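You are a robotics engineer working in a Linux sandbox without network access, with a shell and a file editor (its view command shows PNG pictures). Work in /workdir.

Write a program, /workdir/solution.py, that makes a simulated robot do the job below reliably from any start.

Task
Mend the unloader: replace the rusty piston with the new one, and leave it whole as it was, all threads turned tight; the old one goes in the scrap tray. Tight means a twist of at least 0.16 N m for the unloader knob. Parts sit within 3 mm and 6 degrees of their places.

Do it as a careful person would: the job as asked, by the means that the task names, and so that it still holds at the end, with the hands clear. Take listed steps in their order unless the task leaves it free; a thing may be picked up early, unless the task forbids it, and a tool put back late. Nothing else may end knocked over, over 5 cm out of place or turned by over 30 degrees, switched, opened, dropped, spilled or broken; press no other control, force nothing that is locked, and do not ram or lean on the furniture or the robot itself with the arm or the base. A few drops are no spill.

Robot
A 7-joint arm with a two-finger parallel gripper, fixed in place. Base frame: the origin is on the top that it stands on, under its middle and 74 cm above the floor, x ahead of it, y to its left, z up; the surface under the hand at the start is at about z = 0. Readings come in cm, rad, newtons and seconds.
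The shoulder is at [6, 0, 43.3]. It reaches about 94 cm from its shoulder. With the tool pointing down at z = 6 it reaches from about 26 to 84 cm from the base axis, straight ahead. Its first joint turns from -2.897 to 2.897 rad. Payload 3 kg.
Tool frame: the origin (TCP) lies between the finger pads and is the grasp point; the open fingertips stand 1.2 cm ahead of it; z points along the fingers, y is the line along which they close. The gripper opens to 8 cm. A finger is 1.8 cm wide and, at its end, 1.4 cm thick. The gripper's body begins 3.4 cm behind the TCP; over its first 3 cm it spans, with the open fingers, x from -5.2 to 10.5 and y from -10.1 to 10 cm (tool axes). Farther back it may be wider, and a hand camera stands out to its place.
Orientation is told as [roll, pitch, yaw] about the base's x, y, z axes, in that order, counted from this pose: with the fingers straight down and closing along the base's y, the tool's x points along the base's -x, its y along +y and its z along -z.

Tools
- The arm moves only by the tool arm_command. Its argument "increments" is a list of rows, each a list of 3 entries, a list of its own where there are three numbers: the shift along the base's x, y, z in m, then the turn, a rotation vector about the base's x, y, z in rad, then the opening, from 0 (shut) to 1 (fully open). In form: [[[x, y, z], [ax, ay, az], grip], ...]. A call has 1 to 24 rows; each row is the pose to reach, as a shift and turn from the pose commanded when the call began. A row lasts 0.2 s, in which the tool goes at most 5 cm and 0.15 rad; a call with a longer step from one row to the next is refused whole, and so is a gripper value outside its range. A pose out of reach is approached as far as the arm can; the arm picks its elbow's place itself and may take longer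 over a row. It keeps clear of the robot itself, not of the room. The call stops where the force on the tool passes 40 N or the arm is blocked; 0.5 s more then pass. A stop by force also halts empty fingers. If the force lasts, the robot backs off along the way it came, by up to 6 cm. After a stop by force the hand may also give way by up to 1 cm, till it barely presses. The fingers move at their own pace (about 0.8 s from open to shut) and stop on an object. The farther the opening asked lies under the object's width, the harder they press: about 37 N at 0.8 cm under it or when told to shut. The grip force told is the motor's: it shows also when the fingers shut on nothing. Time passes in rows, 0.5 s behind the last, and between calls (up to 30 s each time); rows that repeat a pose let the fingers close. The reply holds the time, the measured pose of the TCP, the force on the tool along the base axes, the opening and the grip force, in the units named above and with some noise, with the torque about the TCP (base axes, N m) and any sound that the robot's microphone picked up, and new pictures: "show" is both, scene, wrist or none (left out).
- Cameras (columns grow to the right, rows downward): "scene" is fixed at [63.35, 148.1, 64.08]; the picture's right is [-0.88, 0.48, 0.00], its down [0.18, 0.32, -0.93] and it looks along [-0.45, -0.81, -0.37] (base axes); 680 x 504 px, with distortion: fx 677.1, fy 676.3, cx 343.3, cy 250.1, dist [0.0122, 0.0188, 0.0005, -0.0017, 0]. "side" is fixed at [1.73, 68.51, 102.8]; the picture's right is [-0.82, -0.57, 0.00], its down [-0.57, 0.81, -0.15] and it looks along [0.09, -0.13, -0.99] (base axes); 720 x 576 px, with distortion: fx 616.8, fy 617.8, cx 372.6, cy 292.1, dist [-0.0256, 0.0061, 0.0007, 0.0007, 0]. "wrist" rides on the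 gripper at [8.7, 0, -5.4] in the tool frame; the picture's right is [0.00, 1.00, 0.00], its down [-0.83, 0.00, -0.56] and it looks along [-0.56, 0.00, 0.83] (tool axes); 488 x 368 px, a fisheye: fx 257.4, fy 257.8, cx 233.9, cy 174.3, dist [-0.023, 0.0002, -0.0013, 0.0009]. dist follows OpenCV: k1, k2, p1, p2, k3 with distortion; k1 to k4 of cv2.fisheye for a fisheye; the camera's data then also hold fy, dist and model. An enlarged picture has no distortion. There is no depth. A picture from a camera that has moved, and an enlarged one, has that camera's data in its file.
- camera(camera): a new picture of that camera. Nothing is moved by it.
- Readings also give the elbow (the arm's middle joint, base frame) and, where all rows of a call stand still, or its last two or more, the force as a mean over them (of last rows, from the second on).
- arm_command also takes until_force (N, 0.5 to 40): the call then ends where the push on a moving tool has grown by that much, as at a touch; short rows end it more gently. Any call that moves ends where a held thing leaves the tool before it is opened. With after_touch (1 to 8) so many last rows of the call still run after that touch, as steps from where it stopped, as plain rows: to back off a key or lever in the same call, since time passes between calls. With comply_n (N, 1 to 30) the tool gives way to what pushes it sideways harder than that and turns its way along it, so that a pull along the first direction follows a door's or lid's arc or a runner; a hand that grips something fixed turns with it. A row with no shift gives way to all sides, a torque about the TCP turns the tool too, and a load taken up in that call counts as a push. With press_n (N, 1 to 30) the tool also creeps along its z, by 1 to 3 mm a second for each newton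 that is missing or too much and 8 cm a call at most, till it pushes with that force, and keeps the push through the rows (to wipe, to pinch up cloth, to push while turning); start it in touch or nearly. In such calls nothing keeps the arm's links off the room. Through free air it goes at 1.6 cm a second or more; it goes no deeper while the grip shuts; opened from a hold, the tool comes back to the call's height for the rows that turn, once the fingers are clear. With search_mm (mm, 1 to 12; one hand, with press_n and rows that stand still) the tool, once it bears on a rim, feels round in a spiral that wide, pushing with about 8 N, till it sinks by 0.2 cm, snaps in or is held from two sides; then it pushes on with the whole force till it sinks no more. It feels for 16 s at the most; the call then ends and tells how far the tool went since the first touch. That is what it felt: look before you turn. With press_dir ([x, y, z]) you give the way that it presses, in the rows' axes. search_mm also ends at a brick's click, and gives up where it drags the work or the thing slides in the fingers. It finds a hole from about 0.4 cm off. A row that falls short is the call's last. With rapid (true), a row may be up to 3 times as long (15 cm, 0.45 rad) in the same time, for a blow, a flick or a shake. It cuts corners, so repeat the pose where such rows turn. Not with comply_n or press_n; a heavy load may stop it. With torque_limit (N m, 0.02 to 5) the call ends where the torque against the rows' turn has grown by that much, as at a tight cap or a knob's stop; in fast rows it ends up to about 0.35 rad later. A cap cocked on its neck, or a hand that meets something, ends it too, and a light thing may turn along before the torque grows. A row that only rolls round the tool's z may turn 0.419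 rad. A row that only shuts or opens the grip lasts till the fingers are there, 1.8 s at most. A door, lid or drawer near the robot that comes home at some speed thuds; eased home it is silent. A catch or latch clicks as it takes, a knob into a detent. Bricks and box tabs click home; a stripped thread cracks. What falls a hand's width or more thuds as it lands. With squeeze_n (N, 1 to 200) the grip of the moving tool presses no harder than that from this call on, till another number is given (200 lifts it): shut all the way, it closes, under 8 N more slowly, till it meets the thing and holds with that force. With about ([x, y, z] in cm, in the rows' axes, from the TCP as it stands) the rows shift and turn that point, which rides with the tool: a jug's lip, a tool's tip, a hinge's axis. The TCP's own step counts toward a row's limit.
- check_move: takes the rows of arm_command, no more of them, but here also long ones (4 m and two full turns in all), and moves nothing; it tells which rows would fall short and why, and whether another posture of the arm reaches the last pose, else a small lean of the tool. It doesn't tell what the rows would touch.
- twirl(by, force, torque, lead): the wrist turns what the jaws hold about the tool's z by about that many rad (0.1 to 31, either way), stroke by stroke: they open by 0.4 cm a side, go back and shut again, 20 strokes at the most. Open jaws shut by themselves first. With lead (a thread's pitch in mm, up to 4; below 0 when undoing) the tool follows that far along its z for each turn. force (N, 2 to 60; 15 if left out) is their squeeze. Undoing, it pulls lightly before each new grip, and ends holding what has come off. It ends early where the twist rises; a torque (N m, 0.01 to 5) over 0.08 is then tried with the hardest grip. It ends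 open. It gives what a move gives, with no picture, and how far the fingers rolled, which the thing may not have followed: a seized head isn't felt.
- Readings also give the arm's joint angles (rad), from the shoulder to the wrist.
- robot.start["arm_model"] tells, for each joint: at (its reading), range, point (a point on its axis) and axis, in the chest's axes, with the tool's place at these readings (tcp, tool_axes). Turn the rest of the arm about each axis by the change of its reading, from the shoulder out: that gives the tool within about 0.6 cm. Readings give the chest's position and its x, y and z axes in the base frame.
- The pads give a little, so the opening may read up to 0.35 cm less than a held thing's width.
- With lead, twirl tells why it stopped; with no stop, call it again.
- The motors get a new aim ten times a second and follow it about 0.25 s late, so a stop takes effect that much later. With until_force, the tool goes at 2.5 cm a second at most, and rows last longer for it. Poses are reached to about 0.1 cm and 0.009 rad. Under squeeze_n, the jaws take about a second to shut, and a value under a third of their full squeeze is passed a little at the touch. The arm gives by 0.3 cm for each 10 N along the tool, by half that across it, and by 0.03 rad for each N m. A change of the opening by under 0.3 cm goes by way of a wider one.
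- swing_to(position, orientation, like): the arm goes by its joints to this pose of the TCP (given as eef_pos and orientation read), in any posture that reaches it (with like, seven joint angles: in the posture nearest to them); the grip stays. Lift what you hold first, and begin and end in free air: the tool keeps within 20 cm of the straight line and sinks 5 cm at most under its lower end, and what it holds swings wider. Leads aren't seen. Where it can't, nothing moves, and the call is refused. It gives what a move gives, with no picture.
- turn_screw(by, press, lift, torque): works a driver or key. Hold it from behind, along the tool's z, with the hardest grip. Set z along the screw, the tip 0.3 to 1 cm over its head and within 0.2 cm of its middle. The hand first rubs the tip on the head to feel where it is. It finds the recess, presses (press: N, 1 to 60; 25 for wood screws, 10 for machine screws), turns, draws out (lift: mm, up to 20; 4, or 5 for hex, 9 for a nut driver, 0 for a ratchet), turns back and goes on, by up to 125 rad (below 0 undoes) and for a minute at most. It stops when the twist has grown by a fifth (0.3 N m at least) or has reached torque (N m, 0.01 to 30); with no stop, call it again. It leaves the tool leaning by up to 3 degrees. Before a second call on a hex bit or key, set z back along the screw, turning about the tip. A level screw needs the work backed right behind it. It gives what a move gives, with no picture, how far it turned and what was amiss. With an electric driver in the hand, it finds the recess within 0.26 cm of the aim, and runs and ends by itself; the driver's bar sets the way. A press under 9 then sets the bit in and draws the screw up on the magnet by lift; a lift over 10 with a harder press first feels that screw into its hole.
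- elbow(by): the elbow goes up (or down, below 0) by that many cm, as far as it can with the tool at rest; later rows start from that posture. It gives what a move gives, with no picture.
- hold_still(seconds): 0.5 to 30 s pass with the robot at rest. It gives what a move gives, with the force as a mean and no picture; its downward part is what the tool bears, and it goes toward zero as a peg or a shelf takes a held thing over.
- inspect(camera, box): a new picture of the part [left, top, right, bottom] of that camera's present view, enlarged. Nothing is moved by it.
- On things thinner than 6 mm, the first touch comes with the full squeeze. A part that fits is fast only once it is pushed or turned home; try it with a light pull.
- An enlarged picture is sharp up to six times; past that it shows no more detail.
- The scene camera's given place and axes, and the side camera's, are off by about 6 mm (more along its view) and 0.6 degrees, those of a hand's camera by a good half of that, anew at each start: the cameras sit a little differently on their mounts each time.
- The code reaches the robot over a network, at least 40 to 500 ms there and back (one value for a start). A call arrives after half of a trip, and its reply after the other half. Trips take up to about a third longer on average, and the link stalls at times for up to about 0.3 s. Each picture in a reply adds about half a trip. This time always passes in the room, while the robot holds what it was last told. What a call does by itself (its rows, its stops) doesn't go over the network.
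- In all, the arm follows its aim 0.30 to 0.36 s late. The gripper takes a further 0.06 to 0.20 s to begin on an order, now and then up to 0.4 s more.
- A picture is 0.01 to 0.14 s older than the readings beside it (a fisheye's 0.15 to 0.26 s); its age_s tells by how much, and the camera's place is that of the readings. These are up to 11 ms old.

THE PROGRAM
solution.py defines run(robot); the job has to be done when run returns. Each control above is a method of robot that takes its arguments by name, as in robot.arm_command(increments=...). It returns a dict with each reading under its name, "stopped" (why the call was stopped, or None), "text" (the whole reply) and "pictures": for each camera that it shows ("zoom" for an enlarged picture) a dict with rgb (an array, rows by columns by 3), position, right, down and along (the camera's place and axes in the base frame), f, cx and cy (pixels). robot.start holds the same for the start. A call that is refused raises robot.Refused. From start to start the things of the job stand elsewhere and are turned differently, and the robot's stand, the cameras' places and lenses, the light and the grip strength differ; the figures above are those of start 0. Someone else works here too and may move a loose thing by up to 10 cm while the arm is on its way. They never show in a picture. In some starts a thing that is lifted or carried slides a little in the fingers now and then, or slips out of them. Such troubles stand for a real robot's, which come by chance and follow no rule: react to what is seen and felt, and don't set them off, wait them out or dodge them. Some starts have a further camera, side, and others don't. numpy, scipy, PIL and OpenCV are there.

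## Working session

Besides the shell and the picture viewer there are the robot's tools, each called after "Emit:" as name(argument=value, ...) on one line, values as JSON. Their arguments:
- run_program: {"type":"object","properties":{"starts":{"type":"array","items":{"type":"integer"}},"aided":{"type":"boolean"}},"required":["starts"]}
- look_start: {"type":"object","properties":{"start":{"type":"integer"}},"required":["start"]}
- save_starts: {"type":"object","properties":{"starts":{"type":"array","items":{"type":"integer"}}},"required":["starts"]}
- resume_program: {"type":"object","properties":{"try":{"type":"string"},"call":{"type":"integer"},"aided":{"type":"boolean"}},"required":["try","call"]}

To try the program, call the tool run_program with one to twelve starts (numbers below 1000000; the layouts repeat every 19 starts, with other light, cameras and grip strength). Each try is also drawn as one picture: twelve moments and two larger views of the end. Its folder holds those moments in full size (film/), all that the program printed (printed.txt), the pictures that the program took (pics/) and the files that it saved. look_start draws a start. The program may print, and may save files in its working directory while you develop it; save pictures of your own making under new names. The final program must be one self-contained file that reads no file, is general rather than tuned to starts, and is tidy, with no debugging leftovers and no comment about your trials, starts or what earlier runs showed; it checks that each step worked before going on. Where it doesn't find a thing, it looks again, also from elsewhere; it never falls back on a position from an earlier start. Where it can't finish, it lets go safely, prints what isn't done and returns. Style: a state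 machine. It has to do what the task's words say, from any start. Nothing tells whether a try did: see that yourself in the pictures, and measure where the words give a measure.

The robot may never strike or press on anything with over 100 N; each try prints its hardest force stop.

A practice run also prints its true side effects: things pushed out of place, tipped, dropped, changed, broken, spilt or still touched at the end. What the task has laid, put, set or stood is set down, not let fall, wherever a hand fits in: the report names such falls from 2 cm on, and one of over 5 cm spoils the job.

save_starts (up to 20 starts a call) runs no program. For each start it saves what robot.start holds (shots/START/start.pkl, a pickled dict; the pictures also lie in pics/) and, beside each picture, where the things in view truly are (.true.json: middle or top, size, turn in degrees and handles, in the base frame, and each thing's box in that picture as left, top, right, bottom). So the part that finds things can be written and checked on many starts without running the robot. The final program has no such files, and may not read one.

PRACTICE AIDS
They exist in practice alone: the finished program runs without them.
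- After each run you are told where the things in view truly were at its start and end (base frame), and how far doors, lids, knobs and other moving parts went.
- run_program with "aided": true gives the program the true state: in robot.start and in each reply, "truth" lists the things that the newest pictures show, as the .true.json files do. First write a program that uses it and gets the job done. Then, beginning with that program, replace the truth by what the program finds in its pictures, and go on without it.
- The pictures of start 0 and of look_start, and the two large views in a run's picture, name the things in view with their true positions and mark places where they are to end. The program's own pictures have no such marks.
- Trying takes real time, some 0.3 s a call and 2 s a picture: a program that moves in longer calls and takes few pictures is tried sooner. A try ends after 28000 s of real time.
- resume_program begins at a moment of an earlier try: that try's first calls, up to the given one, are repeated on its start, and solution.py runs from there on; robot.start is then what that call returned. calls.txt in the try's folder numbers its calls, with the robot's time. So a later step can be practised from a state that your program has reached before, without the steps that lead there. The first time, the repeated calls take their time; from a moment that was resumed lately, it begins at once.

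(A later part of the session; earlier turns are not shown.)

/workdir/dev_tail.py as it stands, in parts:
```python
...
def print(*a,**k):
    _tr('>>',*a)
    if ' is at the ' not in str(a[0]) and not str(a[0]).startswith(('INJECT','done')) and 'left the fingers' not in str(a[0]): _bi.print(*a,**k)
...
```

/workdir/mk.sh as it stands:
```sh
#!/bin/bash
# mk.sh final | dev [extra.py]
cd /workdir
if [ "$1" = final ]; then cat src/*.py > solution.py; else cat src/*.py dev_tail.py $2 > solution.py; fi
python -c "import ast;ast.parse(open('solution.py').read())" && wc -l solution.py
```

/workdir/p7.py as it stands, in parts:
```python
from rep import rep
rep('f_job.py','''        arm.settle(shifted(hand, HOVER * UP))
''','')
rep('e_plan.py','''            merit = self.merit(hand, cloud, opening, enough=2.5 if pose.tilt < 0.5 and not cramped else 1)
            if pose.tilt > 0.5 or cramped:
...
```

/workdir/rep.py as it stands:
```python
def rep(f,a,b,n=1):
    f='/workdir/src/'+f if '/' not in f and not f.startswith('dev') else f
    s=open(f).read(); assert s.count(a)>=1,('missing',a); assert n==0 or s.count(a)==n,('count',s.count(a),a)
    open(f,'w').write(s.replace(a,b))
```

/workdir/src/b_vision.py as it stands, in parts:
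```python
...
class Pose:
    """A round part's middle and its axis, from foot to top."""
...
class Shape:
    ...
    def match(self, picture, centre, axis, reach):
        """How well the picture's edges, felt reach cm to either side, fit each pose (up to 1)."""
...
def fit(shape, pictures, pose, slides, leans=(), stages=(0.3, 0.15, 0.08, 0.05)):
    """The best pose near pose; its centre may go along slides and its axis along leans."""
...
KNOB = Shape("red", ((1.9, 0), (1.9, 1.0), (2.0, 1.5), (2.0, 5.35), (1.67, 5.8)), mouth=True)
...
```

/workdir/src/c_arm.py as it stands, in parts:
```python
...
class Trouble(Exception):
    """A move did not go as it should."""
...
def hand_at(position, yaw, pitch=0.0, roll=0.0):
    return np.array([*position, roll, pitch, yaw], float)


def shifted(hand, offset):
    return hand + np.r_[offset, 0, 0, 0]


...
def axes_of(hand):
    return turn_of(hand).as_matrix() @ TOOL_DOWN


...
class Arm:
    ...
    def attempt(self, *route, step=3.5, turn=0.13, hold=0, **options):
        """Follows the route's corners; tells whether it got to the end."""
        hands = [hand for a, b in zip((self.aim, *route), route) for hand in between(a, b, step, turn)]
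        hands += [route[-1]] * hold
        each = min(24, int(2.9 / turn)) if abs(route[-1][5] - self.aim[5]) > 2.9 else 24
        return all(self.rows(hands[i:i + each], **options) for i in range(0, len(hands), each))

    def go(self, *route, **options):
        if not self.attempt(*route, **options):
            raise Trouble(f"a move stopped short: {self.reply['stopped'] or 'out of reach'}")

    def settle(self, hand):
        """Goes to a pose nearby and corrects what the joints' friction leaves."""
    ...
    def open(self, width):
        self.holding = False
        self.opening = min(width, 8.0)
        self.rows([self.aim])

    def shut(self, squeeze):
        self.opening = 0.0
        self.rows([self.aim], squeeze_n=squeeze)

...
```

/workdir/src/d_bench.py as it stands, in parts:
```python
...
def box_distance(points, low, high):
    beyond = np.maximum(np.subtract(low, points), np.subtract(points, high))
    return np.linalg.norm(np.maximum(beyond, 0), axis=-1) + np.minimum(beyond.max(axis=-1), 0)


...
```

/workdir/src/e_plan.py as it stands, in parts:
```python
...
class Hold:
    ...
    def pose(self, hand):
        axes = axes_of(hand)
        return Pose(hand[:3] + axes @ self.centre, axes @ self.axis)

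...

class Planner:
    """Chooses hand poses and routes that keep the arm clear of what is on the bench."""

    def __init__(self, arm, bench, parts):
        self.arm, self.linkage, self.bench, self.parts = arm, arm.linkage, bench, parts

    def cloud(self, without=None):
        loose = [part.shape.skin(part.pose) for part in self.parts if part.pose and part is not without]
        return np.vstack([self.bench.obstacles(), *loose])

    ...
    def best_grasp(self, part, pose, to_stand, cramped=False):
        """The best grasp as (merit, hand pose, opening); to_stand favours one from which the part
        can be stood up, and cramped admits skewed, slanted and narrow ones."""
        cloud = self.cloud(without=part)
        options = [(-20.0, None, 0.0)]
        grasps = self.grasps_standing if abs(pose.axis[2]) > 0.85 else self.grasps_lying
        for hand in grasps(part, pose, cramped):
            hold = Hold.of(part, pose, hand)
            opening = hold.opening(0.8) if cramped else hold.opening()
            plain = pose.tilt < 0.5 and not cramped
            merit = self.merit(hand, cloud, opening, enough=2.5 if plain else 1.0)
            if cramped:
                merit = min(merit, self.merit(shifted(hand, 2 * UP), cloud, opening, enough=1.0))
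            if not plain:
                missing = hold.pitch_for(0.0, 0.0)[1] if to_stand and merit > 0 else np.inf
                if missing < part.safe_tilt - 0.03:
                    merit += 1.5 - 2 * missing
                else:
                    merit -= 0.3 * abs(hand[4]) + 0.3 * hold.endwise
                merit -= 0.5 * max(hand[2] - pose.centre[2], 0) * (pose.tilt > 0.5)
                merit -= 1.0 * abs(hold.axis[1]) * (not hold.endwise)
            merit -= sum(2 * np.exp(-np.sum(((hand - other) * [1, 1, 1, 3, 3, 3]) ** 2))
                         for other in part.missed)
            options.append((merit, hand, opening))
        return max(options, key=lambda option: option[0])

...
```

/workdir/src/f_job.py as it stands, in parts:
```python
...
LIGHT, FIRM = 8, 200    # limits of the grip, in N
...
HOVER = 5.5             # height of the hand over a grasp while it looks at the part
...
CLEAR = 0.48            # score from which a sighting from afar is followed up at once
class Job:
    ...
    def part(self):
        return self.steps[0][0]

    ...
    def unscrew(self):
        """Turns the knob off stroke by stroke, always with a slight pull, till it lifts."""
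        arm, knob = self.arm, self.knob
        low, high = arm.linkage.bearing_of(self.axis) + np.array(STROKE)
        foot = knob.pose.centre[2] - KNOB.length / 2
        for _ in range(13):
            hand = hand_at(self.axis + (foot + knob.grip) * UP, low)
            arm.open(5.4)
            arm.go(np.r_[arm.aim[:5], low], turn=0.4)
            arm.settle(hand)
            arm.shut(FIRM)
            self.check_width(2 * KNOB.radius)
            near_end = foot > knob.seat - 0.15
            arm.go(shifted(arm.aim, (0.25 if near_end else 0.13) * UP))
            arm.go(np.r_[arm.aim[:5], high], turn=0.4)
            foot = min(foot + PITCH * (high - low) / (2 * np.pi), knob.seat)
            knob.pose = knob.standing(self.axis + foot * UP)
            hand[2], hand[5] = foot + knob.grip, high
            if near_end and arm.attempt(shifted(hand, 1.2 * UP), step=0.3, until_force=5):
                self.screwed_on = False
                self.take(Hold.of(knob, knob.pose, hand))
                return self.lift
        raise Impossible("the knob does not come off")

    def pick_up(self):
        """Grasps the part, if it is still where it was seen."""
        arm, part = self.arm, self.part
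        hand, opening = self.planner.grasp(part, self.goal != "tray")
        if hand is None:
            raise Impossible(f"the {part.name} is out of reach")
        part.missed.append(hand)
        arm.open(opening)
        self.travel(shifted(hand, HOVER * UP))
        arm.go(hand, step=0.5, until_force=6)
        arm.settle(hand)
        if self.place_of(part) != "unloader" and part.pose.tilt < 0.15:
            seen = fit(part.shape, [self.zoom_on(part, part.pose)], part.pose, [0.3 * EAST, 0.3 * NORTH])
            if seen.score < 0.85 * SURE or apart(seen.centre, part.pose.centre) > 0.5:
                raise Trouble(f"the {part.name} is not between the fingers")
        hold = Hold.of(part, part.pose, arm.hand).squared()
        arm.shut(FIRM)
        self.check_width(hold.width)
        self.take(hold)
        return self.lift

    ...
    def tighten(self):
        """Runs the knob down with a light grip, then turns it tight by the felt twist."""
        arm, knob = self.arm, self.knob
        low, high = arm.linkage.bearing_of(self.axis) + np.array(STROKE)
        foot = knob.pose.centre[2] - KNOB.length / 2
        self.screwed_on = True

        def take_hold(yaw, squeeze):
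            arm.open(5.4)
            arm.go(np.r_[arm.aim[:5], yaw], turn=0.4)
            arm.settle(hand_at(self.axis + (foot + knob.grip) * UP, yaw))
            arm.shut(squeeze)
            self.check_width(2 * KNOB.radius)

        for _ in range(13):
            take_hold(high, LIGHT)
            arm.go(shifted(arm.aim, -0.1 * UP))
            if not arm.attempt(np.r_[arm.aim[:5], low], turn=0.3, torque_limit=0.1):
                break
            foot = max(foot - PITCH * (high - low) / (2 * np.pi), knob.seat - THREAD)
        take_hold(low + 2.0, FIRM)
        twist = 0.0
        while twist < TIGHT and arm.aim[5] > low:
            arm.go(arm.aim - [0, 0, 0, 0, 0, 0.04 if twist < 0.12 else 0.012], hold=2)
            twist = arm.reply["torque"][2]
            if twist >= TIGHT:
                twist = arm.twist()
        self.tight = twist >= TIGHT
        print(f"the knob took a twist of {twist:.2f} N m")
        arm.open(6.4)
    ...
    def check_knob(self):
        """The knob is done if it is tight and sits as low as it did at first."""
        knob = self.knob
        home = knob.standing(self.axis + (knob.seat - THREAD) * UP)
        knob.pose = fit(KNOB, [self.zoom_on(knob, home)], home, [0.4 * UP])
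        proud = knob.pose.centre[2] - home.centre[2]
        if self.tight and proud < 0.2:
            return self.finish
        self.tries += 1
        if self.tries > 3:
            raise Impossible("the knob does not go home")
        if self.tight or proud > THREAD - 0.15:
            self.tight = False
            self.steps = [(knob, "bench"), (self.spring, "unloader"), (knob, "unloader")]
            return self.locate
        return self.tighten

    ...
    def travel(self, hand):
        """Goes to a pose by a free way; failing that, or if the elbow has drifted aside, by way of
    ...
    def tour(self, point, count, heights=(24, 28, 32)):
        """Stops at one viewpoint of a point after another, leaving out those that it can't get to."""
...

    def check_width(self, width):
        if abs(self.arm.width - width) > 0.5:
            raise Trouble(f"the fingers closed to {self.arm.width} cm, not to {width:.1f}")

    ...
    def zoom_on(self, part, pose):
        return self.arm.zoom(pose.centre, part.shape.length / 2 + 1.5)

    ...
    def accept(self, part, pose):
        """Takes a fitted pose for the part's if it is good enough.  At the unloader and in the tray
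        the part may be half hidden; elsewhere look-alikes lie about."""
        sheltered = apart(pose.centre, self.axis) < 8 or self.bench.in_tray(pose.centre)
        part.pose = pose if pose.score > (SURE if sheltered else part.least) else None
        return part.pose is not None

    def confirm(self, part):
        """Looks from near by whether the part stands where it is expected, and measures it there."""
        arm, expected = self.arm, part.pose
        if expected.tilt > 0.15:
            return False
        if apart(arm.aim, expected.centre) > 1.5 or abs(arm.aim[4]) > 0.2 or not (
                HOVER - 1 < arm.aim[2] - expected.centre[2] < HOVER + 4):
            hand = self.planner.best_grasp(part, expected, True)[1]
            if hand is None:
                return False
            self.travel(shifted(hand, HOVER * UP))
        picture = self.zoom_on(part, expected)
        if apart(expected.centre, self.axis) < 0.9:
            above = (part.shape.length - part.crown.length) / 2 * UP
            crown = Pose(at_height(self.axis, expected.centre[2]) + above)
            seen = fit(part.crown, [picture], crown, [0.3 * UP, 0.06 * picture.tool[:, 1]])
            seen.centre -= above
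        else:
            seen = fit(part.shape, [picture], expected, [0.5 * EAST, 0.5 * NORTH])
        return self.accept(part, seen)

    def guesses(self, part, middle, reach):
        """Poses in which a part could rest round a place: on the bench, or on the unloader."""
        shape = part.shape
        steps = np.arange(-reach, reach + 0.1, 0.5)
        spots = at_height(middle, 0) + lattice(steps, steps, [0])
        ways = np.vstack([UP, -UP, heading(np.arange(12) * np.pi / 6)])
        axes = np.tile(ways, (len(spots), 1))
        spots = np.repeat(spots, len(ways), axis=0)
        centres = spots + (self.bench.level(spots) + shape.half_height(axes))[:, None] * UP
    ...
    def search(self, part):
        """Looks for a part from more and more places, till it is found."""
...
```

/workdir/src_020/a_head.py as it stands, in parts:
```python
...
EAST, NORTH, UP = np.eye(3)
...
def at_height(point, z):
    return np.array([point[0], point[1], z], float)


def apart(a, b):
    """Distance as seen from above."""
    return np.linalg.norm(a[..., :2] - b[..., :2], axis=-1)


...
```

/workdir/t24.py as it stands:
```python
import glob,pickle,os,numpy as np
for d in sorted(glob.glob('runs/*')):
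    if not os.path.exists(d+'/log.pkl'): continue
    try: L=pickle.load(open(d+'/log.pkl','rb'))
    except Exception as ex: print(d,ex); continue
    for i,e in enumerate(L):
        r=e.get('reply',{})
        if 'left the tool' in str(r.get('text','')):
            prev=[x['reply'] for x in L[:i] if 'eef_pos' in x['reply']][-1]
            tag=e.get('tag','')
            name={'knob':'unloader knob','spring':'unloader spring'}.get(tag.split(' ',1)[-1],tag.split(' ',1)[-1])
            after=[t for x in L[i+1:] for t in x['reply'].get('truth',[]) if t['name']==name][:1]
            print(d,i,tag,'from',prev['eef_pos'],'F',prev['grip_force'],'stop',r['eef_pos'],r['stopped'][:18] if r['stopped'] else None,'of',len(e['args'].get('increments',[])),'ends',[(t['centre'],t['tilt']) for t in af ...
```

View /workdir/v/m.png

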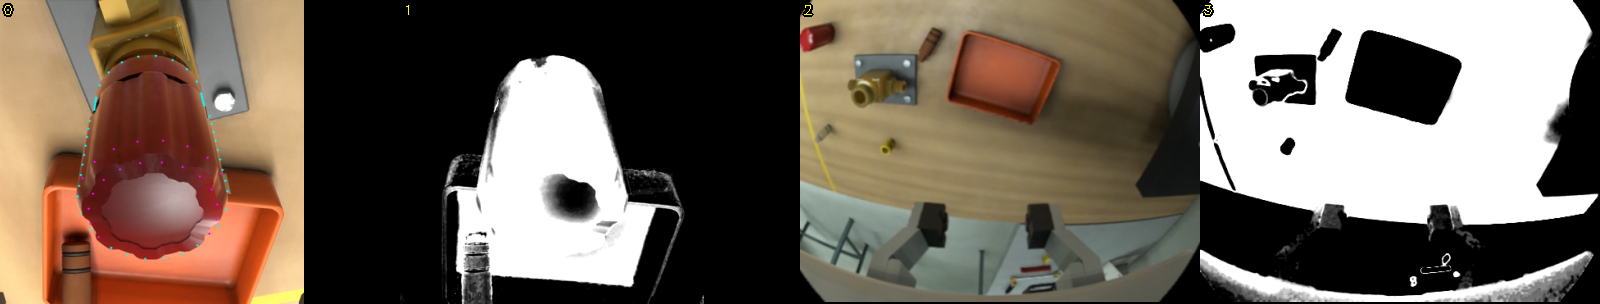

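```bash
cd /workdir; python - <<'E'
import glob,re,collections,numpy as np
S=collections.defaultdict(list)
for f in glob.glob('runs/01[89]*/trace.txt')+glob.glob('runs/021*/trace.txt'):
    T=open(f).read().split('\n')
    for i,l in enumerate(T):
        m=re.match(r'\[\d+ t\d+\] \w+ (.*)',l)
        if m: part=m.group(1).strip()
        m=re.search(r'confirm True \[(.*?)\] ax\[(.*?)\] s([\d.]+) \| true \[(.*?)\]',l)
        if m:
            c=np.array(m.group(1).split(),float); t=np.array(m.group(4).split(','),float)
            if c[2]>6: S[part].append(c[2]-t[2])
for k,v in S.items(): print(k,len(v),np.percentile(v,[0,5,50,95,100]).round(2))
for f in sorted(glob.glob('runs/01[3-9]*/trace.txt')+glob.glob('runs/021*/trace.txt')):
    T=open(f).read().split('\n')
    for i,l in enumerate(T):
        if l.startswith('>> put_in_tray: the part left') and 'INJECT' not in T[i-1]:
            nxt=next((x for x in T[i+1:] if 'pick_up' in x or 'is at the' in x or 'stopped' in x),'')
            print(f[5:-10],nxt)
E
python t24.py | tail -30 | cut -c1-170
```

```text
knob 66 [-0.1  -0.06 -0.01  0.07  0.77]
spring 66 [-0.13 -0.07  0.03  0.11  0.14]
rusty piston 35 [-0.1  -0.07 -0.02  0.05  0.06]
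new piston 28 [-0.11 -0.09 -0.01  0.04  0.05]
runs/008_start1 108  from [49.87, 26.92, 12.67] F 21.7 stop [50.41, 24.99, 12.25] stopped in row 3:  of 3 ends []
runs/012_start27 156  from [54.78, 23.86, 1.88] F 13.8 stop [54.91, 24.03, 15.0] stopped in row 11: of 11 ends []
runs/012_start31 96  from [50.04, 29.14, 18.03] F 0.0 stop [50.07, 29.19, 18.03] stopped in row 1:  of 3 ends []
runs/014_start12 166 lift rusty piston from [39.99, 15.97, 9.33] F 22.4 stop [40.0, 15.85, 13.1] stopped in row 9:  of 9 ends [([40.0, 16.0, 7.9], 0)]
runs/017_start2 150 put_on_bench spring from [16.15, -45.1, 14.09] F 15.4 stop [7.89, -57.05, 9.4] stopped in row 9:  of 9 ends [([9.6, -50.7, 1.0], 90)]
runs/017_start2 211 put_on_bench spring from [36.6, -52.8, 9.24] F 15.5 stop [24.02, -52.3, 9.21] stopped in row 8:  of 16 ends [([36.2, -52.3, 1.0], 90)]
runs/017_start2 255 put_on_bench spring from [36.47, -52.21, 3.85] F 16.2 stop [22.68, -56.25, 9.19] stopped in row 11: of 15 ends [([36.6, -52.8, 1.0], 90)]
runs/017_start2 279 put_on_bench spring from [36.81, -52.72, 3.91] F 12.6 stop [28.84, -55.14, 9.43] stopped in row 8:  of 15 ends [([36.7, -53.0, 1.0], 90)]
runs/017_start27 184 insert new piston from [75.24, 21.48, 5.98] F 23.0 stop [60.37, 11.06, 14.27] stopped in row 12: of 12 ends [([90.6, 35.1, 0.9], 90)]
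runs/018_start12 151 put_on_bench spring from [54.1, 17.96, 8.87] F 13.4 stop [54.09, 18.15, 3.26] stopped in row 4:  of 4 ends [([54.0, 19.7, 1.0], 90)]
runs/018_start12 198 put_on_bench spring from [54.3, 23.79, 3.67] F 13.4 stop [54.27, 22.72, 9.23] stopped in row 8:  of 22 ends [([54.2, 23.8, 1.0], 90)]
runs/018_start4 226 insert spring from [21.78, 48.3, 3.87] F 12.7 stop [29.0, 48.91, 14.57] stopped in row 9:  of 13 ends [([20.5, 45.0, 1.0], 90)]
runs/018_start5 177 lift rusty piston from [57.3, -20.6, 9.31] F 20.7 stop [57.26, -20.64, 12.69] stopped in row 9:  of 11 ends [([57.3, -20.5, 7.9], 0)]
runs/018_start6 249 insert spring from [68.12, -22.61, 3.9] F 13.5 stop [65.12, -21.59, 14.68] stopped in row 7:  of 12 ends [([69.1, -20.3, 1.0], 90)]
runs/018_start6 326 put_on_bench spring from [65.89, -25.45, 3.32] F 13.5 stop [68.64, -19.5, 8.68] stopped in row 8:  of 10 ends [([67.0, -27.7, 1.0], 90)]
runs/018_start6 404 put_on_bench spring from [64.21, -26.77, 9.22] F 13.8 stop [64.2, -26.69, 3.36] stopped in row 4:  of 4 ends [([67.1, -24.6, 1.0], 90)]
runs/018_start6 442 insert spring from [69.94, -17.59, 3.9] F 14.0 stop [63.24, -17.35, 14.65] stopped in row 9:  of 12 ends [([69.8, -17.5, 1.4], 0)]
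runs/019_start15 398 insert knob from [50.91, -17.37, 6.31] F 28.2 stop [49.26, -19.38, 18.72] stopped in row 8:  of 12 ends [([51.8, -17.3, 2.9], 0)]
runs/019_start17 279 insert spring from [49.11, -24.83, 3.98] F 29.2 stop [56.29, -20.84, 14.44] stopped in row 10: of 10 ends [([53.0, -28.1, 1.4], 180)]
runs/019_start6 224 put_on_bench spring from [72.73, -18.9, 5.32] F 27.7 stop [70.04, -17.14, 8.64] stopped in row 7:  of 7 ends [([68.8, -16.4, 1.0], 90)]
runs/019_start9 226 insert knob from [59.93, -0.82, 6.24] F 27.2 stop [59.94, 2.85, 18.46] stopped in row 8:  of 11 ends [([53.3, 0.7, 2.1], 90)]
runs/021_start104 218 insert spring from [64.16, -1.12, 3.97] F 34.1 stop [62.8, 3.03, 14.71] stopped in row 8:  of 11 ends [([64.5, -1.3, 1.4], 0)]
runs/021_start104 357 insert spring from [63.47, -1.73, 3.84] F 34.1 stop [62.4, 1.77, 14.58] stopped in row 8:  of 11 ends [([63.0, -1.3, 1.4], 0)]
runs/021_start104 439 insert knob from [63.84, -1.01, 6.31] F 33.5 stop [61.7, 5.24, 18.64] stopped in row 10: of 12 ends [([64.4, -8.9, 2.1], 90)]
runs/021_start13 210 insert new piston from [10.6, -53.44, 5.97] F 30.3 stop [25.08, -50.13, 14.08] stopped in row 11: of 11 ends [([14.6, -52.5, 2.5], 0)]
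runs/021_start15 300 insert knob from [54.97, -21.32, 6.24] F 27.9 stop [49.44, -24.25, 18.7] stopped in row 9:  of 12 ends [([53.4, -27.1, 2.1], 90)]
runs/021_start16 230 insert new piston from [49.93, -14.4, 6.07] F 41.9 stop [43.45, -20.17, 14.21] stopped in row 9:  of 9 ends [([53.3, -14.5, 0.9], 90)]
runs/021_start16 317 put_on_bench new piston from [59.2, -14.05, 3.58] F 41.6 stop [59.47, -13.59, 10.9] stopped in row 8:  of 18 ends [([57.0, -16.4, 0.9], 90)]
runs/021_start27 251 lift rusty piston from [52.24, 5.8, 1.5] F 33.3 stop [52.22, 5.9, 3.52] stopped in row 6:  of 6 ends [([52.9, 6.6, 0.9], 90)]
```

```bash
cd /workdir; cat > p8.py <<'E'
from rep import rep
rep('e_plan.py','''            if not plain:
                missing =''','''            if not plain:
                merit -= 4 * pinches(hand, cloud, opening)
                missing =''')
rep('e_plan.py','''class Planner:
''','''def pinches(hand, cloud, opening):
    """Whether closing fingers would catch a point of the cloud."""
    local = (cloud - hand[:3]) @ axes_of(hand)
    return box_distance(local, (-0.9, -opening / 2, -3.4), (0.9, opening / 2, 1.0)).min() < 0


class Planner:
''')
rep('f_job.py','''        arm.go(hand, step=0.5, until_force=6)
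        arm.settle(hand)
''','''        if not arm.attempt(hand, step=0.5, until_force=6):
            if arm.hand[2] > hand[2] + 0.5:
                raise Trouble(f"the hand touched something on its way down to the {part.name}")
            hand = np.r_[hand[:2], arm.hand[2], hand[3:]]
        arm.settle(hand)
''')
rep('f_job.py','''        picture = self.zoom_on(part, expected)
        if apart(expected.centre, self.axis) < 0.9:
            above = (part.shape.length - part.crown.length) / 2 * UP
            crown = Pose(at_height(self.axis, expected.centre[2]) + above)
            seen = fit(part.crown, [picture], crown, [0.3 * UP, 0.06 * picture.tool[:, 1]])
            seen.centre -= above
        else:
            seen = fit(part.shape, [picture], expected, [0.5 * EAST, 0.5 * NORTH])
        return self.accept(part, seen)
''','''        if apart(expected.centre, self.axis) < 0.9:
            return self.accept(part, self.measure_seated(part, expected))
        picture = self.zoom_on(part, expected)
        return self.accept(part, fit(part.shape, [picture], expected, [0.5 * EAST, 0.5 * NORTH]))

    def measure_seated(self, part, expected):
        """The part's pose on the unloader's axis; where one view leaves a doubt, several decide."""
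        above = (part.shape.length - part.crown.length) / 2 * UP
        crown = Pose(at_height(self.axis, expected.centre[2]) + above)
        pictures = [self.zoom_on(part, expected)]
        seen = fit(part.crown, pictures, crown, [0.3 * UP, 0.06 * pictures[0].tool[:, 1]])
        if seen.score < CLEAR or abs(seen.centre[2] - crown.centre[2]) > 0.17:
            heights = expected.centre[2] + np.array([8, 12, 16])
            pictures += [self.zoom_on(part, expected) for _ in self.tour(crown.centre, 3, heights)]
            seen = fit(part.crown, pictures, crown, [0.3 * UP])
        return Pose(seen.centre - above, score=seen.score)
''')
rep('f_job.py','''        knob.pose = fit(KNOB, [self.zoom_on(knob, home)], home, [0.4 * UP])
''','''        knob.pose = self.measure_seated(knob, home)
''')
rep('f_job.py','''        foot = knob.pose.centre[2] - KNOB.length / 2
        for _ in range(13):
            hand = hand_at(self.axis + (foot + knob.grip) * UP, low)
            arm.open(5.4)
            arm.go(np.r_[arm.aim[:5], low], turn=0.4)
            arm.settle(hand)
            arm.shut(FIRM)
            self.check_width(2 * KNOB.radius)
''','''        foot = knob.pose.centre[2] - KNOB.length / 2
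        for _ in range(13):
            hand = hand_at(self.axis + (foot + knob.grip) * UP, low)
            self.grip_knob(hand, FIRM)
''')
rep('f_job.py','''        self.screwed_on = True

        def take_hold(yaw, squeeze):
            arm.open(5.4)
            arm.go(np.r_[arm.aim[:5], yaw], turn=0.4)
            arm.settle(hand_at(self.axis + (foot + knob.grip) * UP, yaw))
            arm.shut(squeeze)
            self.check_width(2 * KNOB.radius)

        for _ in range(13):
            take_hold(high, LIGHT)
''','''        self.screwed_on = True
        for _ in range(13):
            self.grip_knob(hand_at(self.axis + (foot + knob.grip) * UP, high), LIGHT)
''')
rep('f_job.py','''        take_hold(low + 2.0, FIRM)
''','''        self.grip_knob(hand_at(self.axis + (foot + knob.grip) * UP, low + 2.0), FIRM)
''')
rep('f_job.py','''    def check_width(self, width):''','''    def grip_knob(self, hand, squeeze):
        """Takes a new grip on the knob while it is on the unloader."""
        arm = self.arm
        arm.open(5.4)
        if apart(arm.aim, hand) > 0.5 or abs(arm.aim[3:5]).max() > 0.05:
            self.travel(shifted(hand, HOVER * UP))
        arm.go(np.r_[arm.aim[:5], hand[5]], turn=0.4)
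        if arm.aim[2] > hand[2] + 1:
            arm.go(hand, step=0.5, until_force=6)
        arm.settle(hand)
        arm.shut(squeeze)
        self.check_width(2 * KNOB.radius)

    def check_width(self, width):''')
E
python p8.py; ./mk.sh dev
```

```text
1725 solution.py
```

Emit:
run_program(starts=[201,202,203,204,205,206,207,208,209,210,211,212], aided=true)

```text
start 201: the program ran to its end; ended at 595 s after 368 calls; force stops 0; side effects: none; picture: runs/022_start201/film.png
truly, at the start (base frame, cm): new piston middle [50.1, 34.0, 2.5], turned -75.0 degrees; unloader knob middle [60.0, 21.0, 9.7], turned 180.0 degrees; scrap top [43.5, 19.0, 0.4], turned 177.0 degrees
truly, at the end (base frame, cm): new piston middle [60.0, 21.0, 7.9], turned -74.0 degrees; unloader knob middle [60.0, 21.0, 9.7], turned -42.0 degrees; rusty piston middle [43.3, 18.7, 2.9], turned -174.0 degrees; scrap top [43.5, 19.0, 0.4], turned 177.0 degrees; scrap tray middle [43.5, 19.0, 1.6], turned 177.0 degrees; manifold nut middle [86.4, 22.5, 1.0], turned 20.0 degrees; manifold nut middle [86.2, 16.2, 1.0], turned 45.0 degrees; unloader leaflet middle [57.8, -14.0, 13.3], turned 177.0 degrees; water seal middle [91.7, 16.2, 0.5], turned 5.0 degrees; seal housing middle [92.1, 22.5, 0.6], turned 5.0 degrees; pump manifold middle [96.0, 7.5, 2.6], turned -177.0 degrees; water seal middle [97.5, 16.2, 0.5], turned 48.0 degrees; seal housing middle [97.9, 22.5, 0.6], turned 48.0 degrees
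the knob took a twist of 0.55 N m

start 202: the program ran to its end; ended at 497 s after 338 calls; force stops 0; side effects: none; picture: runs/022_start202/film.png
truly, at the start (base frame, cm): new piston middle [54.9, 5.6, 2.5], turned 65.0 degrees; unloader knob middle [40.0, 16.0, 9.7], turned 180.0 degrees; scrap top [23.5, 14.0, 0.4], turned 177.0 degrees; unloader leaflet middle [39.5, -11.5, 13.3], turned 172.0 degrees; manifold nut middle [66.2, 11.2, 1.0], turned 45.0 degrees; manifold nut middle [66.4, 17.5, 1.0], turned 20.0 degrees; pump manifold middle [76.0, 2.5, 2.6], turned -177.0 degrees; water seal middle [71.7, 11.2, 0.5], turned 5.0 degrees; seal housing middle [72.1, 17.5, 0.6], turned 5.0 degrees; water seal middle [77.5, 11.2, 0.5], turned 48.0 degrees; seal housing middle [77.9, 17.5, 0.6], turned 48.0 degrees
truly, at the end (base frame, cm): new piston middle [40.0, 16.0, 7.9], turned 65.0 degrees; unloader knob middle [40.0, 16.0, 9.7], turned -61.0 degrees; rusty piston middle [26.6, 14.4, 2.9], turned -175.0 degrees; scrap top [23.5, 14.0, 0.4], turned 177.0 degrees; scrap tray middle [23.5, 14.0, 1.6], turned 177.0 degrees; unloader leaflet middle [39.5, -11.5, 13.3], turned 172.0 degrees; manifold nut middle [66.4, 17.5, 1.0], turned 20.0 degrees; manifold nut middle [66.2, 11.2, 1.0], turned 45.0 degrees; seal housing middle [72.1, 17.5, 0.6], turned 5.0 degrees; water seal middle [71.7, 11.2, 0.5], turned 5.0 degrees; pump manifold middle [76.0, 2.5, 2.6], turned -177.0 degrees; water seal middle [77.5, 11.2, 0.5], turned 48.0 degrees; seal housing middle [77.9, 17.5, 0.6], turned 48.0 degrees
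the knob took a twist of 0.44 N m

start 203: the program ran to its end; ended at 581 s after 328 calls; force stops 0; side effects: none; picture: runs/022_start203/film.png
truly, at the start (base frame, cm): new piston middle [10.7, -53.4, 2.5], turned -109.0 degrees; unloader knob middle [26.0, -50.0, 9.7], turned 90.0 degrees; scrap top [24.0, -33.5, 0.4], turned 87.0 degrees; scrap tray middle [24.0, -33.5, 1.6], turned 87.0 degrees
truly, at the end (base frame, cm): new piston middle [26.0, -50.0, 7.9], turned -108.0 degrees; unloader knob middle [26.0, -50.0, 9.7], turned -149.0 degrees; rusty piston middle [24.2, -33.5, 2.9], turned 28.0 degrees; scrap top [24.0, -33.5, 0.4], turned 87.0 degrees; scrap tray middle [24.0, -33.5, 1.6], turned 87.0 degrees; manifold nut middle [27.5, -76.4, 1.0], turned -70.0 degrees; manifold nut middle [21.2, -76.2, 1.0], turned -45.0 degrees; unloader leaflet middle [-7.1, -56.5, 13.3], turned 100.0 degrees; seal housing middle [27.5, -82.1, 0.6], turned -85.0 degrees; water seal middle [21.2, -81.7, 0.5], turned -85.0 degrees; pump manifold middle [12.5, -86.0, 2.6], turned 93.0 degrees; water seal middle [21.2, -87.5, 0.5], turned -42.0 degrees; seal housing middle [27.5, -87.9, 0.6], turned -42.0 degrees
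the knob took a twist of 0.39 N m

start 204: the program ran to its end; ended at 619 s after 352 calls; force stops 0; side effects: none; picture: runs/022_start204/film.png
truly, at the start (base frame, cm): new piston middle [61.9, -28.4, 2.5], turned 49.0 degrees; unloader knob middle [46.7, -24.0, 9.7], turned 135.0 degrees; scrap top [33.6, -13.8, 0.4], turned 132.0 degrees; scrap tray middle [33.6, -13.8, 1.6], turned 132.0 degrees; unloader leaflet middle [32.2, -38.3, 13.3], turned 136.0 degrees
truly, at the end (base frame, cm): new piston middle [46.7, -24.0, 7.9], turned 51.0 degrees; unloader knob middle [46.7, -24.0, 9.7], turned -76.0 degrees; rusty piston middle [33.0, -13.7, 2.9], turned 139.0 degrees; scrap top [33.6, -13.8, 0.4], turned 132.0 degrees; unloader leaflet middle [32.2, -38.3, 13.3], turned 136.0 degrees; scrap tray middle [33.6, -13.8, 1.6], turned 132.0 degrees; manifold nut middle [66.4, -41.6, 1.0], turned -25.0 degrees; manifold nut middle [61.8, -45.9, 1.0], turned 0.0 degrees; seal housing middle [70.4, -45.7, 0.6], turned -40.0 degrees; water seal middle [65.7, -49.8, 0.5], turned -40.0 degrees; pump manifold middle [62.6, -59.0, 2.6], turned 138.0 degrees; water seal middle [69.8, -53.9, 0.5], turned 3.0 degrees; seal housing middle [74.5, -49.8, 0.6], turned 3.0 degrees
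the spring has slid by 0.2 cm and 0.17 rad in the fingers
the knob took a twist of 0.46 N m

start 205: the program ran to its end; ended at 544 s after 352 calls; force stops 0; side effects: none; picture: runs/022_start205/film.png
truly, at the start (base frame, cm): new piston middle [47.8, -37.1, 2.5], turned -71.0 degrees; unloader knob middle [43.1, -27.6, 9.7], turned 135.0 degrees; scrap top [30.1, -17.3, 0.4], turned 132.0 degrees; trigger lock middle [49.7, 37.9, 1.0], turned 40.0 degrees; scrap tray middle [30.1, -17.3, 1.6], turned 132.0 degrees
truly, at the end (base frame, cm): new piston middle [43.2, -27.6, 7.9], turned -40.0 degrees; unloader knob middle [43.1, -27.6, 9.7], turned -98.0 degrees; rusty piston middle [29.8, -17.4, 2.9], turned 70.0 degrees; scrap top [30.1, -17.3, 0.4], turned 132.0 degrees; scrap tray middle [30.1, -17.3, 1.6], turned 132.0 degrees; unloader leaflet middle [24.4, -50.6, 13.3], turned 142.0 degrees; manifold nut middle [62.9, -45.2, 1.0], turned -25.0 degrees; manifold nut middle [58.3, -49.5, 1.0], turned 0.0 degrees; seal housing middle [66.9, -49.2, 0.6], turned -40.0 degrees; water seal middle [62.2, -53.4, 0.5], turned -40.0 degrees; pump manifold middle [59.0, -62.6, 2.6], turned 138.0 degrees; water seal middle [66.3, -57.5, 0.5], turned 3.0 degrees; seal housing middle [71.0, -53.3, 0.6], turned 3.0 degrees
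the knob took a twist of 0.38 N m

start 206: the program ran to its end; ended at 555 s after 364 calls; force stops 0; side effects: none; picture: runs/022_start206/film.png
truly, at the start (base frame, cm): new piston middle [50.0, -14.4, 2.5], turned -82.0 degrees; unloader knob middle [43.1, -20.5, 9.7], turned 135.0 degrees; scrap top [30.1, -10.3, 0.4], turned 132.0 degrees; scrap tray middle [30.1, -10.3, 1.6], turned 132.0 degrees
truly, at the end (base frame, cm): new piston middle [43.1, -20.5, 7.9], turned -82.0 degrees; unloader knob middle [43.1, -20.5, 9.7], turned -64.0 degrees; rusty piston middle [32.1, -12.7, 2.9], turned 124.0 degrees; scrap top [30.1, -10.3, 0.4], turned 132.0 degrees; scrap tray middle [30.1, -10.3, 1.6], turned 132.0 degrees; unloader leaflet middle [18.6, -34.2, 13.3], turned 152.0 degrees; manifold nut middle [62.9, -38.1, 1.0], turned -25.0 degrees; manifold nut middle [58.3, -42.4, 1.0], turned 0.0 degrees; seal housing middle [66.9, -42.1, 0.6], turned -40.0 degrees; water seal middle [62.2, -46.3, 0.5], turned -40.0 degrees; pump manifold middle [59.0, -55.5, 2.6], turned 138.0 degrees; water seal middle [66.3, -50.4, 0.5], turned 3.0 degrees; seal housing middle [71.0, -46.2, 0.6], turned 3.0 degrees
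the knob took a twist of 0.50 N m

start 207: the program ran to its end; ended at 606 s after 335 calls; force stops 0; side effects: none; picture: runs/022_start207/film.png
truly, at the start (base frame, cm): new piston middle [52.4, -11.1, 2.5], turned -158.0 degrees; unloader knob middle [57.3, -20.5, 9.7], turned 135.0 degrees; scrap top [63.9, -31.5, 0.4], turned -158.0 degrees; unloader leaflet middle [37.8, -42.2, 13.3], turned 138.0 degrees; scrap tray middle [63.9, -31.5, 1.6], turned -158.0 degrees
truly, at the end (base frame, cm): new piston middle [57.3, -20.5, 7.9], turned -158.0 degrees; unloader knob middle [57.3, -20.5, 9.7], turned -106.0 degrees; rusty piston middle [63.8, -31.6, 2.9], turned 174.0 degrees; scrap top [63.9, -31.5, 0.4], turned -158.0 degrees; scrap tray middle [63.9, -31.5, 1.6], turned -158.0 degrees; unloader leaflet middle [37.8, -42.2, 13.3], turned 138.0 degrees; manifold nut middle [77.0, -38.1, 1.0], turned -25.0 degrees; manifold nut middle [72.4, -42.4, 1.0], turned 0.0 degrees; seal housing middle [81.0, -42.1, 0.6], turned -40.0 degrees; water seal middle [76.3, -46.3, 0.5], turned -40.0 degrees; pump manifold middle [73.2, -55.5, 2.6], turned 138.0 degrees; water seal middle [80.4, -50.4, 0.5], turned 3.0 degrees; seal housing middle [85.1, -46.2, 0.6], turned 3.0 degrees
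the knob took a twist of 0.49 N m

start 208: the program ran to its end; ended at 536 s after 352 calls; force stops 0; side effects: none; picture: runs/022_start208/film.png
truly, at the start (base frame, cm): new piston middle [47.1, 35.2, 2.5], turned 135.0 degrees; unloader knob middle [48.8, 43.1, 9.7], turned -135.0 degrees; scrap top [38.5, 30.0, 0.4], turned -138.0 degrees; unloader leaflet middle [64.5, 16.4, 13.3], turned -150.0 degrees; scrap tray middle [38.5, 30.0, 1.6], turned -138.0 degrees
truly, at the end (base frame, cm): new piston middle [48.8, 43.1, 7.9], turned 134.0 degrees; unloader knob middle [48.8, 43.1, 9.7], turned 23.0 degrees; rusty piston middle [39.3, 30.2, 2.9], turned -138.0 degrees; scrap top [39.5, 30.8, 0.4], turned -138.0 degrees; scrap tray middle [39.5, 30.8, 1.6], turned -138.0 degrees; unloader leaflet middle [64.5, 16.4, 13.3], turned -150.0 degrees; manifold nut middle [66.4, 62.8, 1.0], turned 65.0 degrees; manifold nut middle [70.7, 58.3, 1.0], turned 90.0 degrees; seal housing middle [70.4, 66.9, 0.6], turned 50.0 degrees; water seal middle [74.6, 62.1, 0.5], turned 50.0 degrees; pump manifold middle [83.8, 59.0, 2.6], turned -132.0 degrees; water seal middle [78.7, 66.2, 0.5], turned 93.0 degrees; seal housing middle [74.5, 71.0, 0.6], turned 93.0 degrees
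the knob took a twist of 0.52 N m

start 209: the program ran to its end; ended at 572 s after 341 calls; force stops 0; side effects: none; picture: runs/022_start209/film.png
truly, at the start (base frame, cm): new piston middle [4.2, 58.8, 2.5], turned -85.0 degrees; unloader knob middle [13.5, 50.2, 9.7], turned -135.0 degrees; scrap top [3.2, 37.1, 0.4], turned -138.0 degrees; scrap tray middle [3.2, 37.1, 1.6], turned -138.0 degrees
truly, at the end (base frame, cm): new piston middle [13.5, 50.2, 7.9], turned -85.0 degrees; unloader knob middle [13.5, 50.2, 9.7], turned -16.0 degrees; rusty piston middle [3.0, 37.3, 2.9], turned 162.0 degrees; scrap top [3.2, 37.1, 0.4], turned -138.0 degrees; scrap tray middle [3.2, 37.1, 1.6], turned -138.0 degrees; manifold nut middle [31.1, 69.9, 1.0], turned 65.0 degrees; manifold nut middle [35.4, 65.3, 1.0], turned 90.0 degrees; unloader leaflet middle [40.2, 25.8, 13.3], turned -135.0 degrees; seal housing middle [35.1, 73.9, 0.6], turned 50.0 degrees; water seal middle [39.3, 69.2, 0.5], turned 50.0 degrees; pump manifold middle [48.5, 66.1, 2.6], turned -132.0 degrees; water seal middle [43.4, 73.3, 0.5], turned 93.0 degrees; seal housing middle [39.2, 78.0, 0.6], turned 93.0 degrees
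the knob took a twist of 0.52 N m

start 210: the program ran to its end; ended at 618 s after 341 calls; force stops 0; side effects: none; picture: runs/022_start210/film.png
truly, at the start (base frame, cm): new piston middle [59.4, 12.6, 2.5], turned 71.0 degrees; unloader knob middle [50.0, 26.0, 9.7], turned 180.0 degrees; scrap top [33.5, 24.0, 0.4], turned 177.0 degrees; scrap tray middle [33.5, 24.0, 1.6], turned 177.0 degrees; unloader leaflet middle [41.2, -6.5, 13.3], turned -165.0 degrees
truly, at the end (base frame, cm): new piston middle [50.0, 26.0, 7.9], turned 129.0 degrees; unloader knob middle [50.0, 26.0, 9.7], turned -46.0 degrees; rusty piston middle [33.6, 24.2, 2.9], turned 109.0 degrees; scrap top [33.5, 24.0, 0.4], turned 177.0 degrees; scrap tray middle [33.5, 24.0, 1.6], turned 177.0 degrees; manifold nut middle [76.4, 27.5, 1.0], turned 20.0 degrees; manifold nut middle [76.2, 21.2, 1.0], turned 45.0 degrees; unloader leaflet middle [41.2, -6.5, 13.3], turned -165.0 degrees; seal housing middle [82.1, 27.5, 0.6], turned 5.0 degrees; water seal middle [81.7, 21.2, 0.5], turned 5.0 degrees; pump manifold middle [86.0, 12.5, 2.6], turned -177.0 degrees; water seal middle [87.5, 21.2, 0.5], turned 48.0 degrees; seal housing middle [87.9, 27.5, 0.6], turned 48.0 degrees
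the knob took a twist of 0.47 N m

start 211: the program ran to its end; ended at 501 s after 339 calls; force stops 0; side effects: none; picture: runs/022_start211/film.png
truly, at the start (base frame, cm): new piston middle [23.1, -55.1, 2.5], turned 62.0 degrees; unloader knob middle [16.0, -45.0, 9.7], turned 90.0 degrees; scrap top [14.0, -28.5, 0.4], turned 87.0 degrees; scrap tray middle [14.0, -28.5, 1.6], turned 87.0 degrees
truly, at the end (base frame, cm): new piston middle [16.0, -45.0, 7.9], turned 42.0 degrees; unloader knob middle [16.0, -45.0, 9.7], turned -120.0 degrees; rusty piston middle [14.1, -28.5, 2.9], turned 25.0 degrees; scrap top [14.0, -28.5, 0.4], turned 87.0 degrees; unloader leaflet middle [-8.4, -44.5, 13.3], turned 78.0 degrees; scrap tray middle [14.0, -28.5, 1.6], turned 87.0 degrees; manifold nut middle [17.5, -71.4, 1.0], turned -70.0 degrees; manifold nut middle [11.2, -71.2, 1.0], turned -45.0 degrees; seal housing middle [17.5, -77.1, 0.6], turned -85.0 degrees; water seal middle [11.2, -76.7, 0.5], turned -85.0 degrees; pump manifold middle [2.5, -81.0, 2.6], turned 93.0 degrees; water seal middle [11.2, -82.5, 0.5], turned -42.0 degrees; seal housing middle [17.5, -82.9, 0.6], turned -42.0 degrees
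the knob took a twist of 0.40 N m

start 212: the program ran to its end; ended at 529 s after 354 calls; force stops 0; side effects: none; picture: runs/022_start212/film.png
truly, at the start (base frame, cm): new piston middle [4.0, -61.3, 2.5], turned 158.0 degrees; unloader knob middle [11.0, -45.0, 9.7], turned 90.0 degrees; scrap top [9.0, -28.5, 0.4], turned 87.0 degrees; scrap tray middle [9.0, -28.5, 1.6], turned 87.0 degrees; unloader leaflet middle [-20.1, -44.9, 13.3], turned 94.0 degrees
truly, at the end (base frame, cm): new piston middle [11.0, -45.0, 7.9], turned 158.0 degrees; unloader knob middle [11.0, -45.0, 9.7], turned -111.0 degrees; rusty piston middle [8.7, -28.4, 2.9], turned 89.0 degrees; scrap top [9.0, -28.5, 0.4], turned 87.0 degrees; scrap tray middle [9.0, -28.5, 1.6], turned 87.0 degrees; unloader leaflet middle [-20.1, -44.9, 13.3], turned 94.0 degrees; manifold nut middle [12.5, -71.4, 1.0], turned -70.0 degrees; manifold nut middle [6.2, -71.2, 1.0], turned -45.0 degrees; seal housing middle [12.5, -77.1, 0.6], turned -85.0 degrees; water seal middle [6.2, -76.7, 0.5], turned -85.0 degrees; pump manifold middle [-2.5, -81.0, 2.6], turned 93.0 degrees; seal housing middle [12.5, -82.9, 0.6], turned -42.0 degrees; water seal middle [6.2, -82.5, 0.5], turned -42.0 degrees
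the spring has slid by 0.1 cm and 0.23 rad in the fingers
the knob took a twist of 0.42 N m
```

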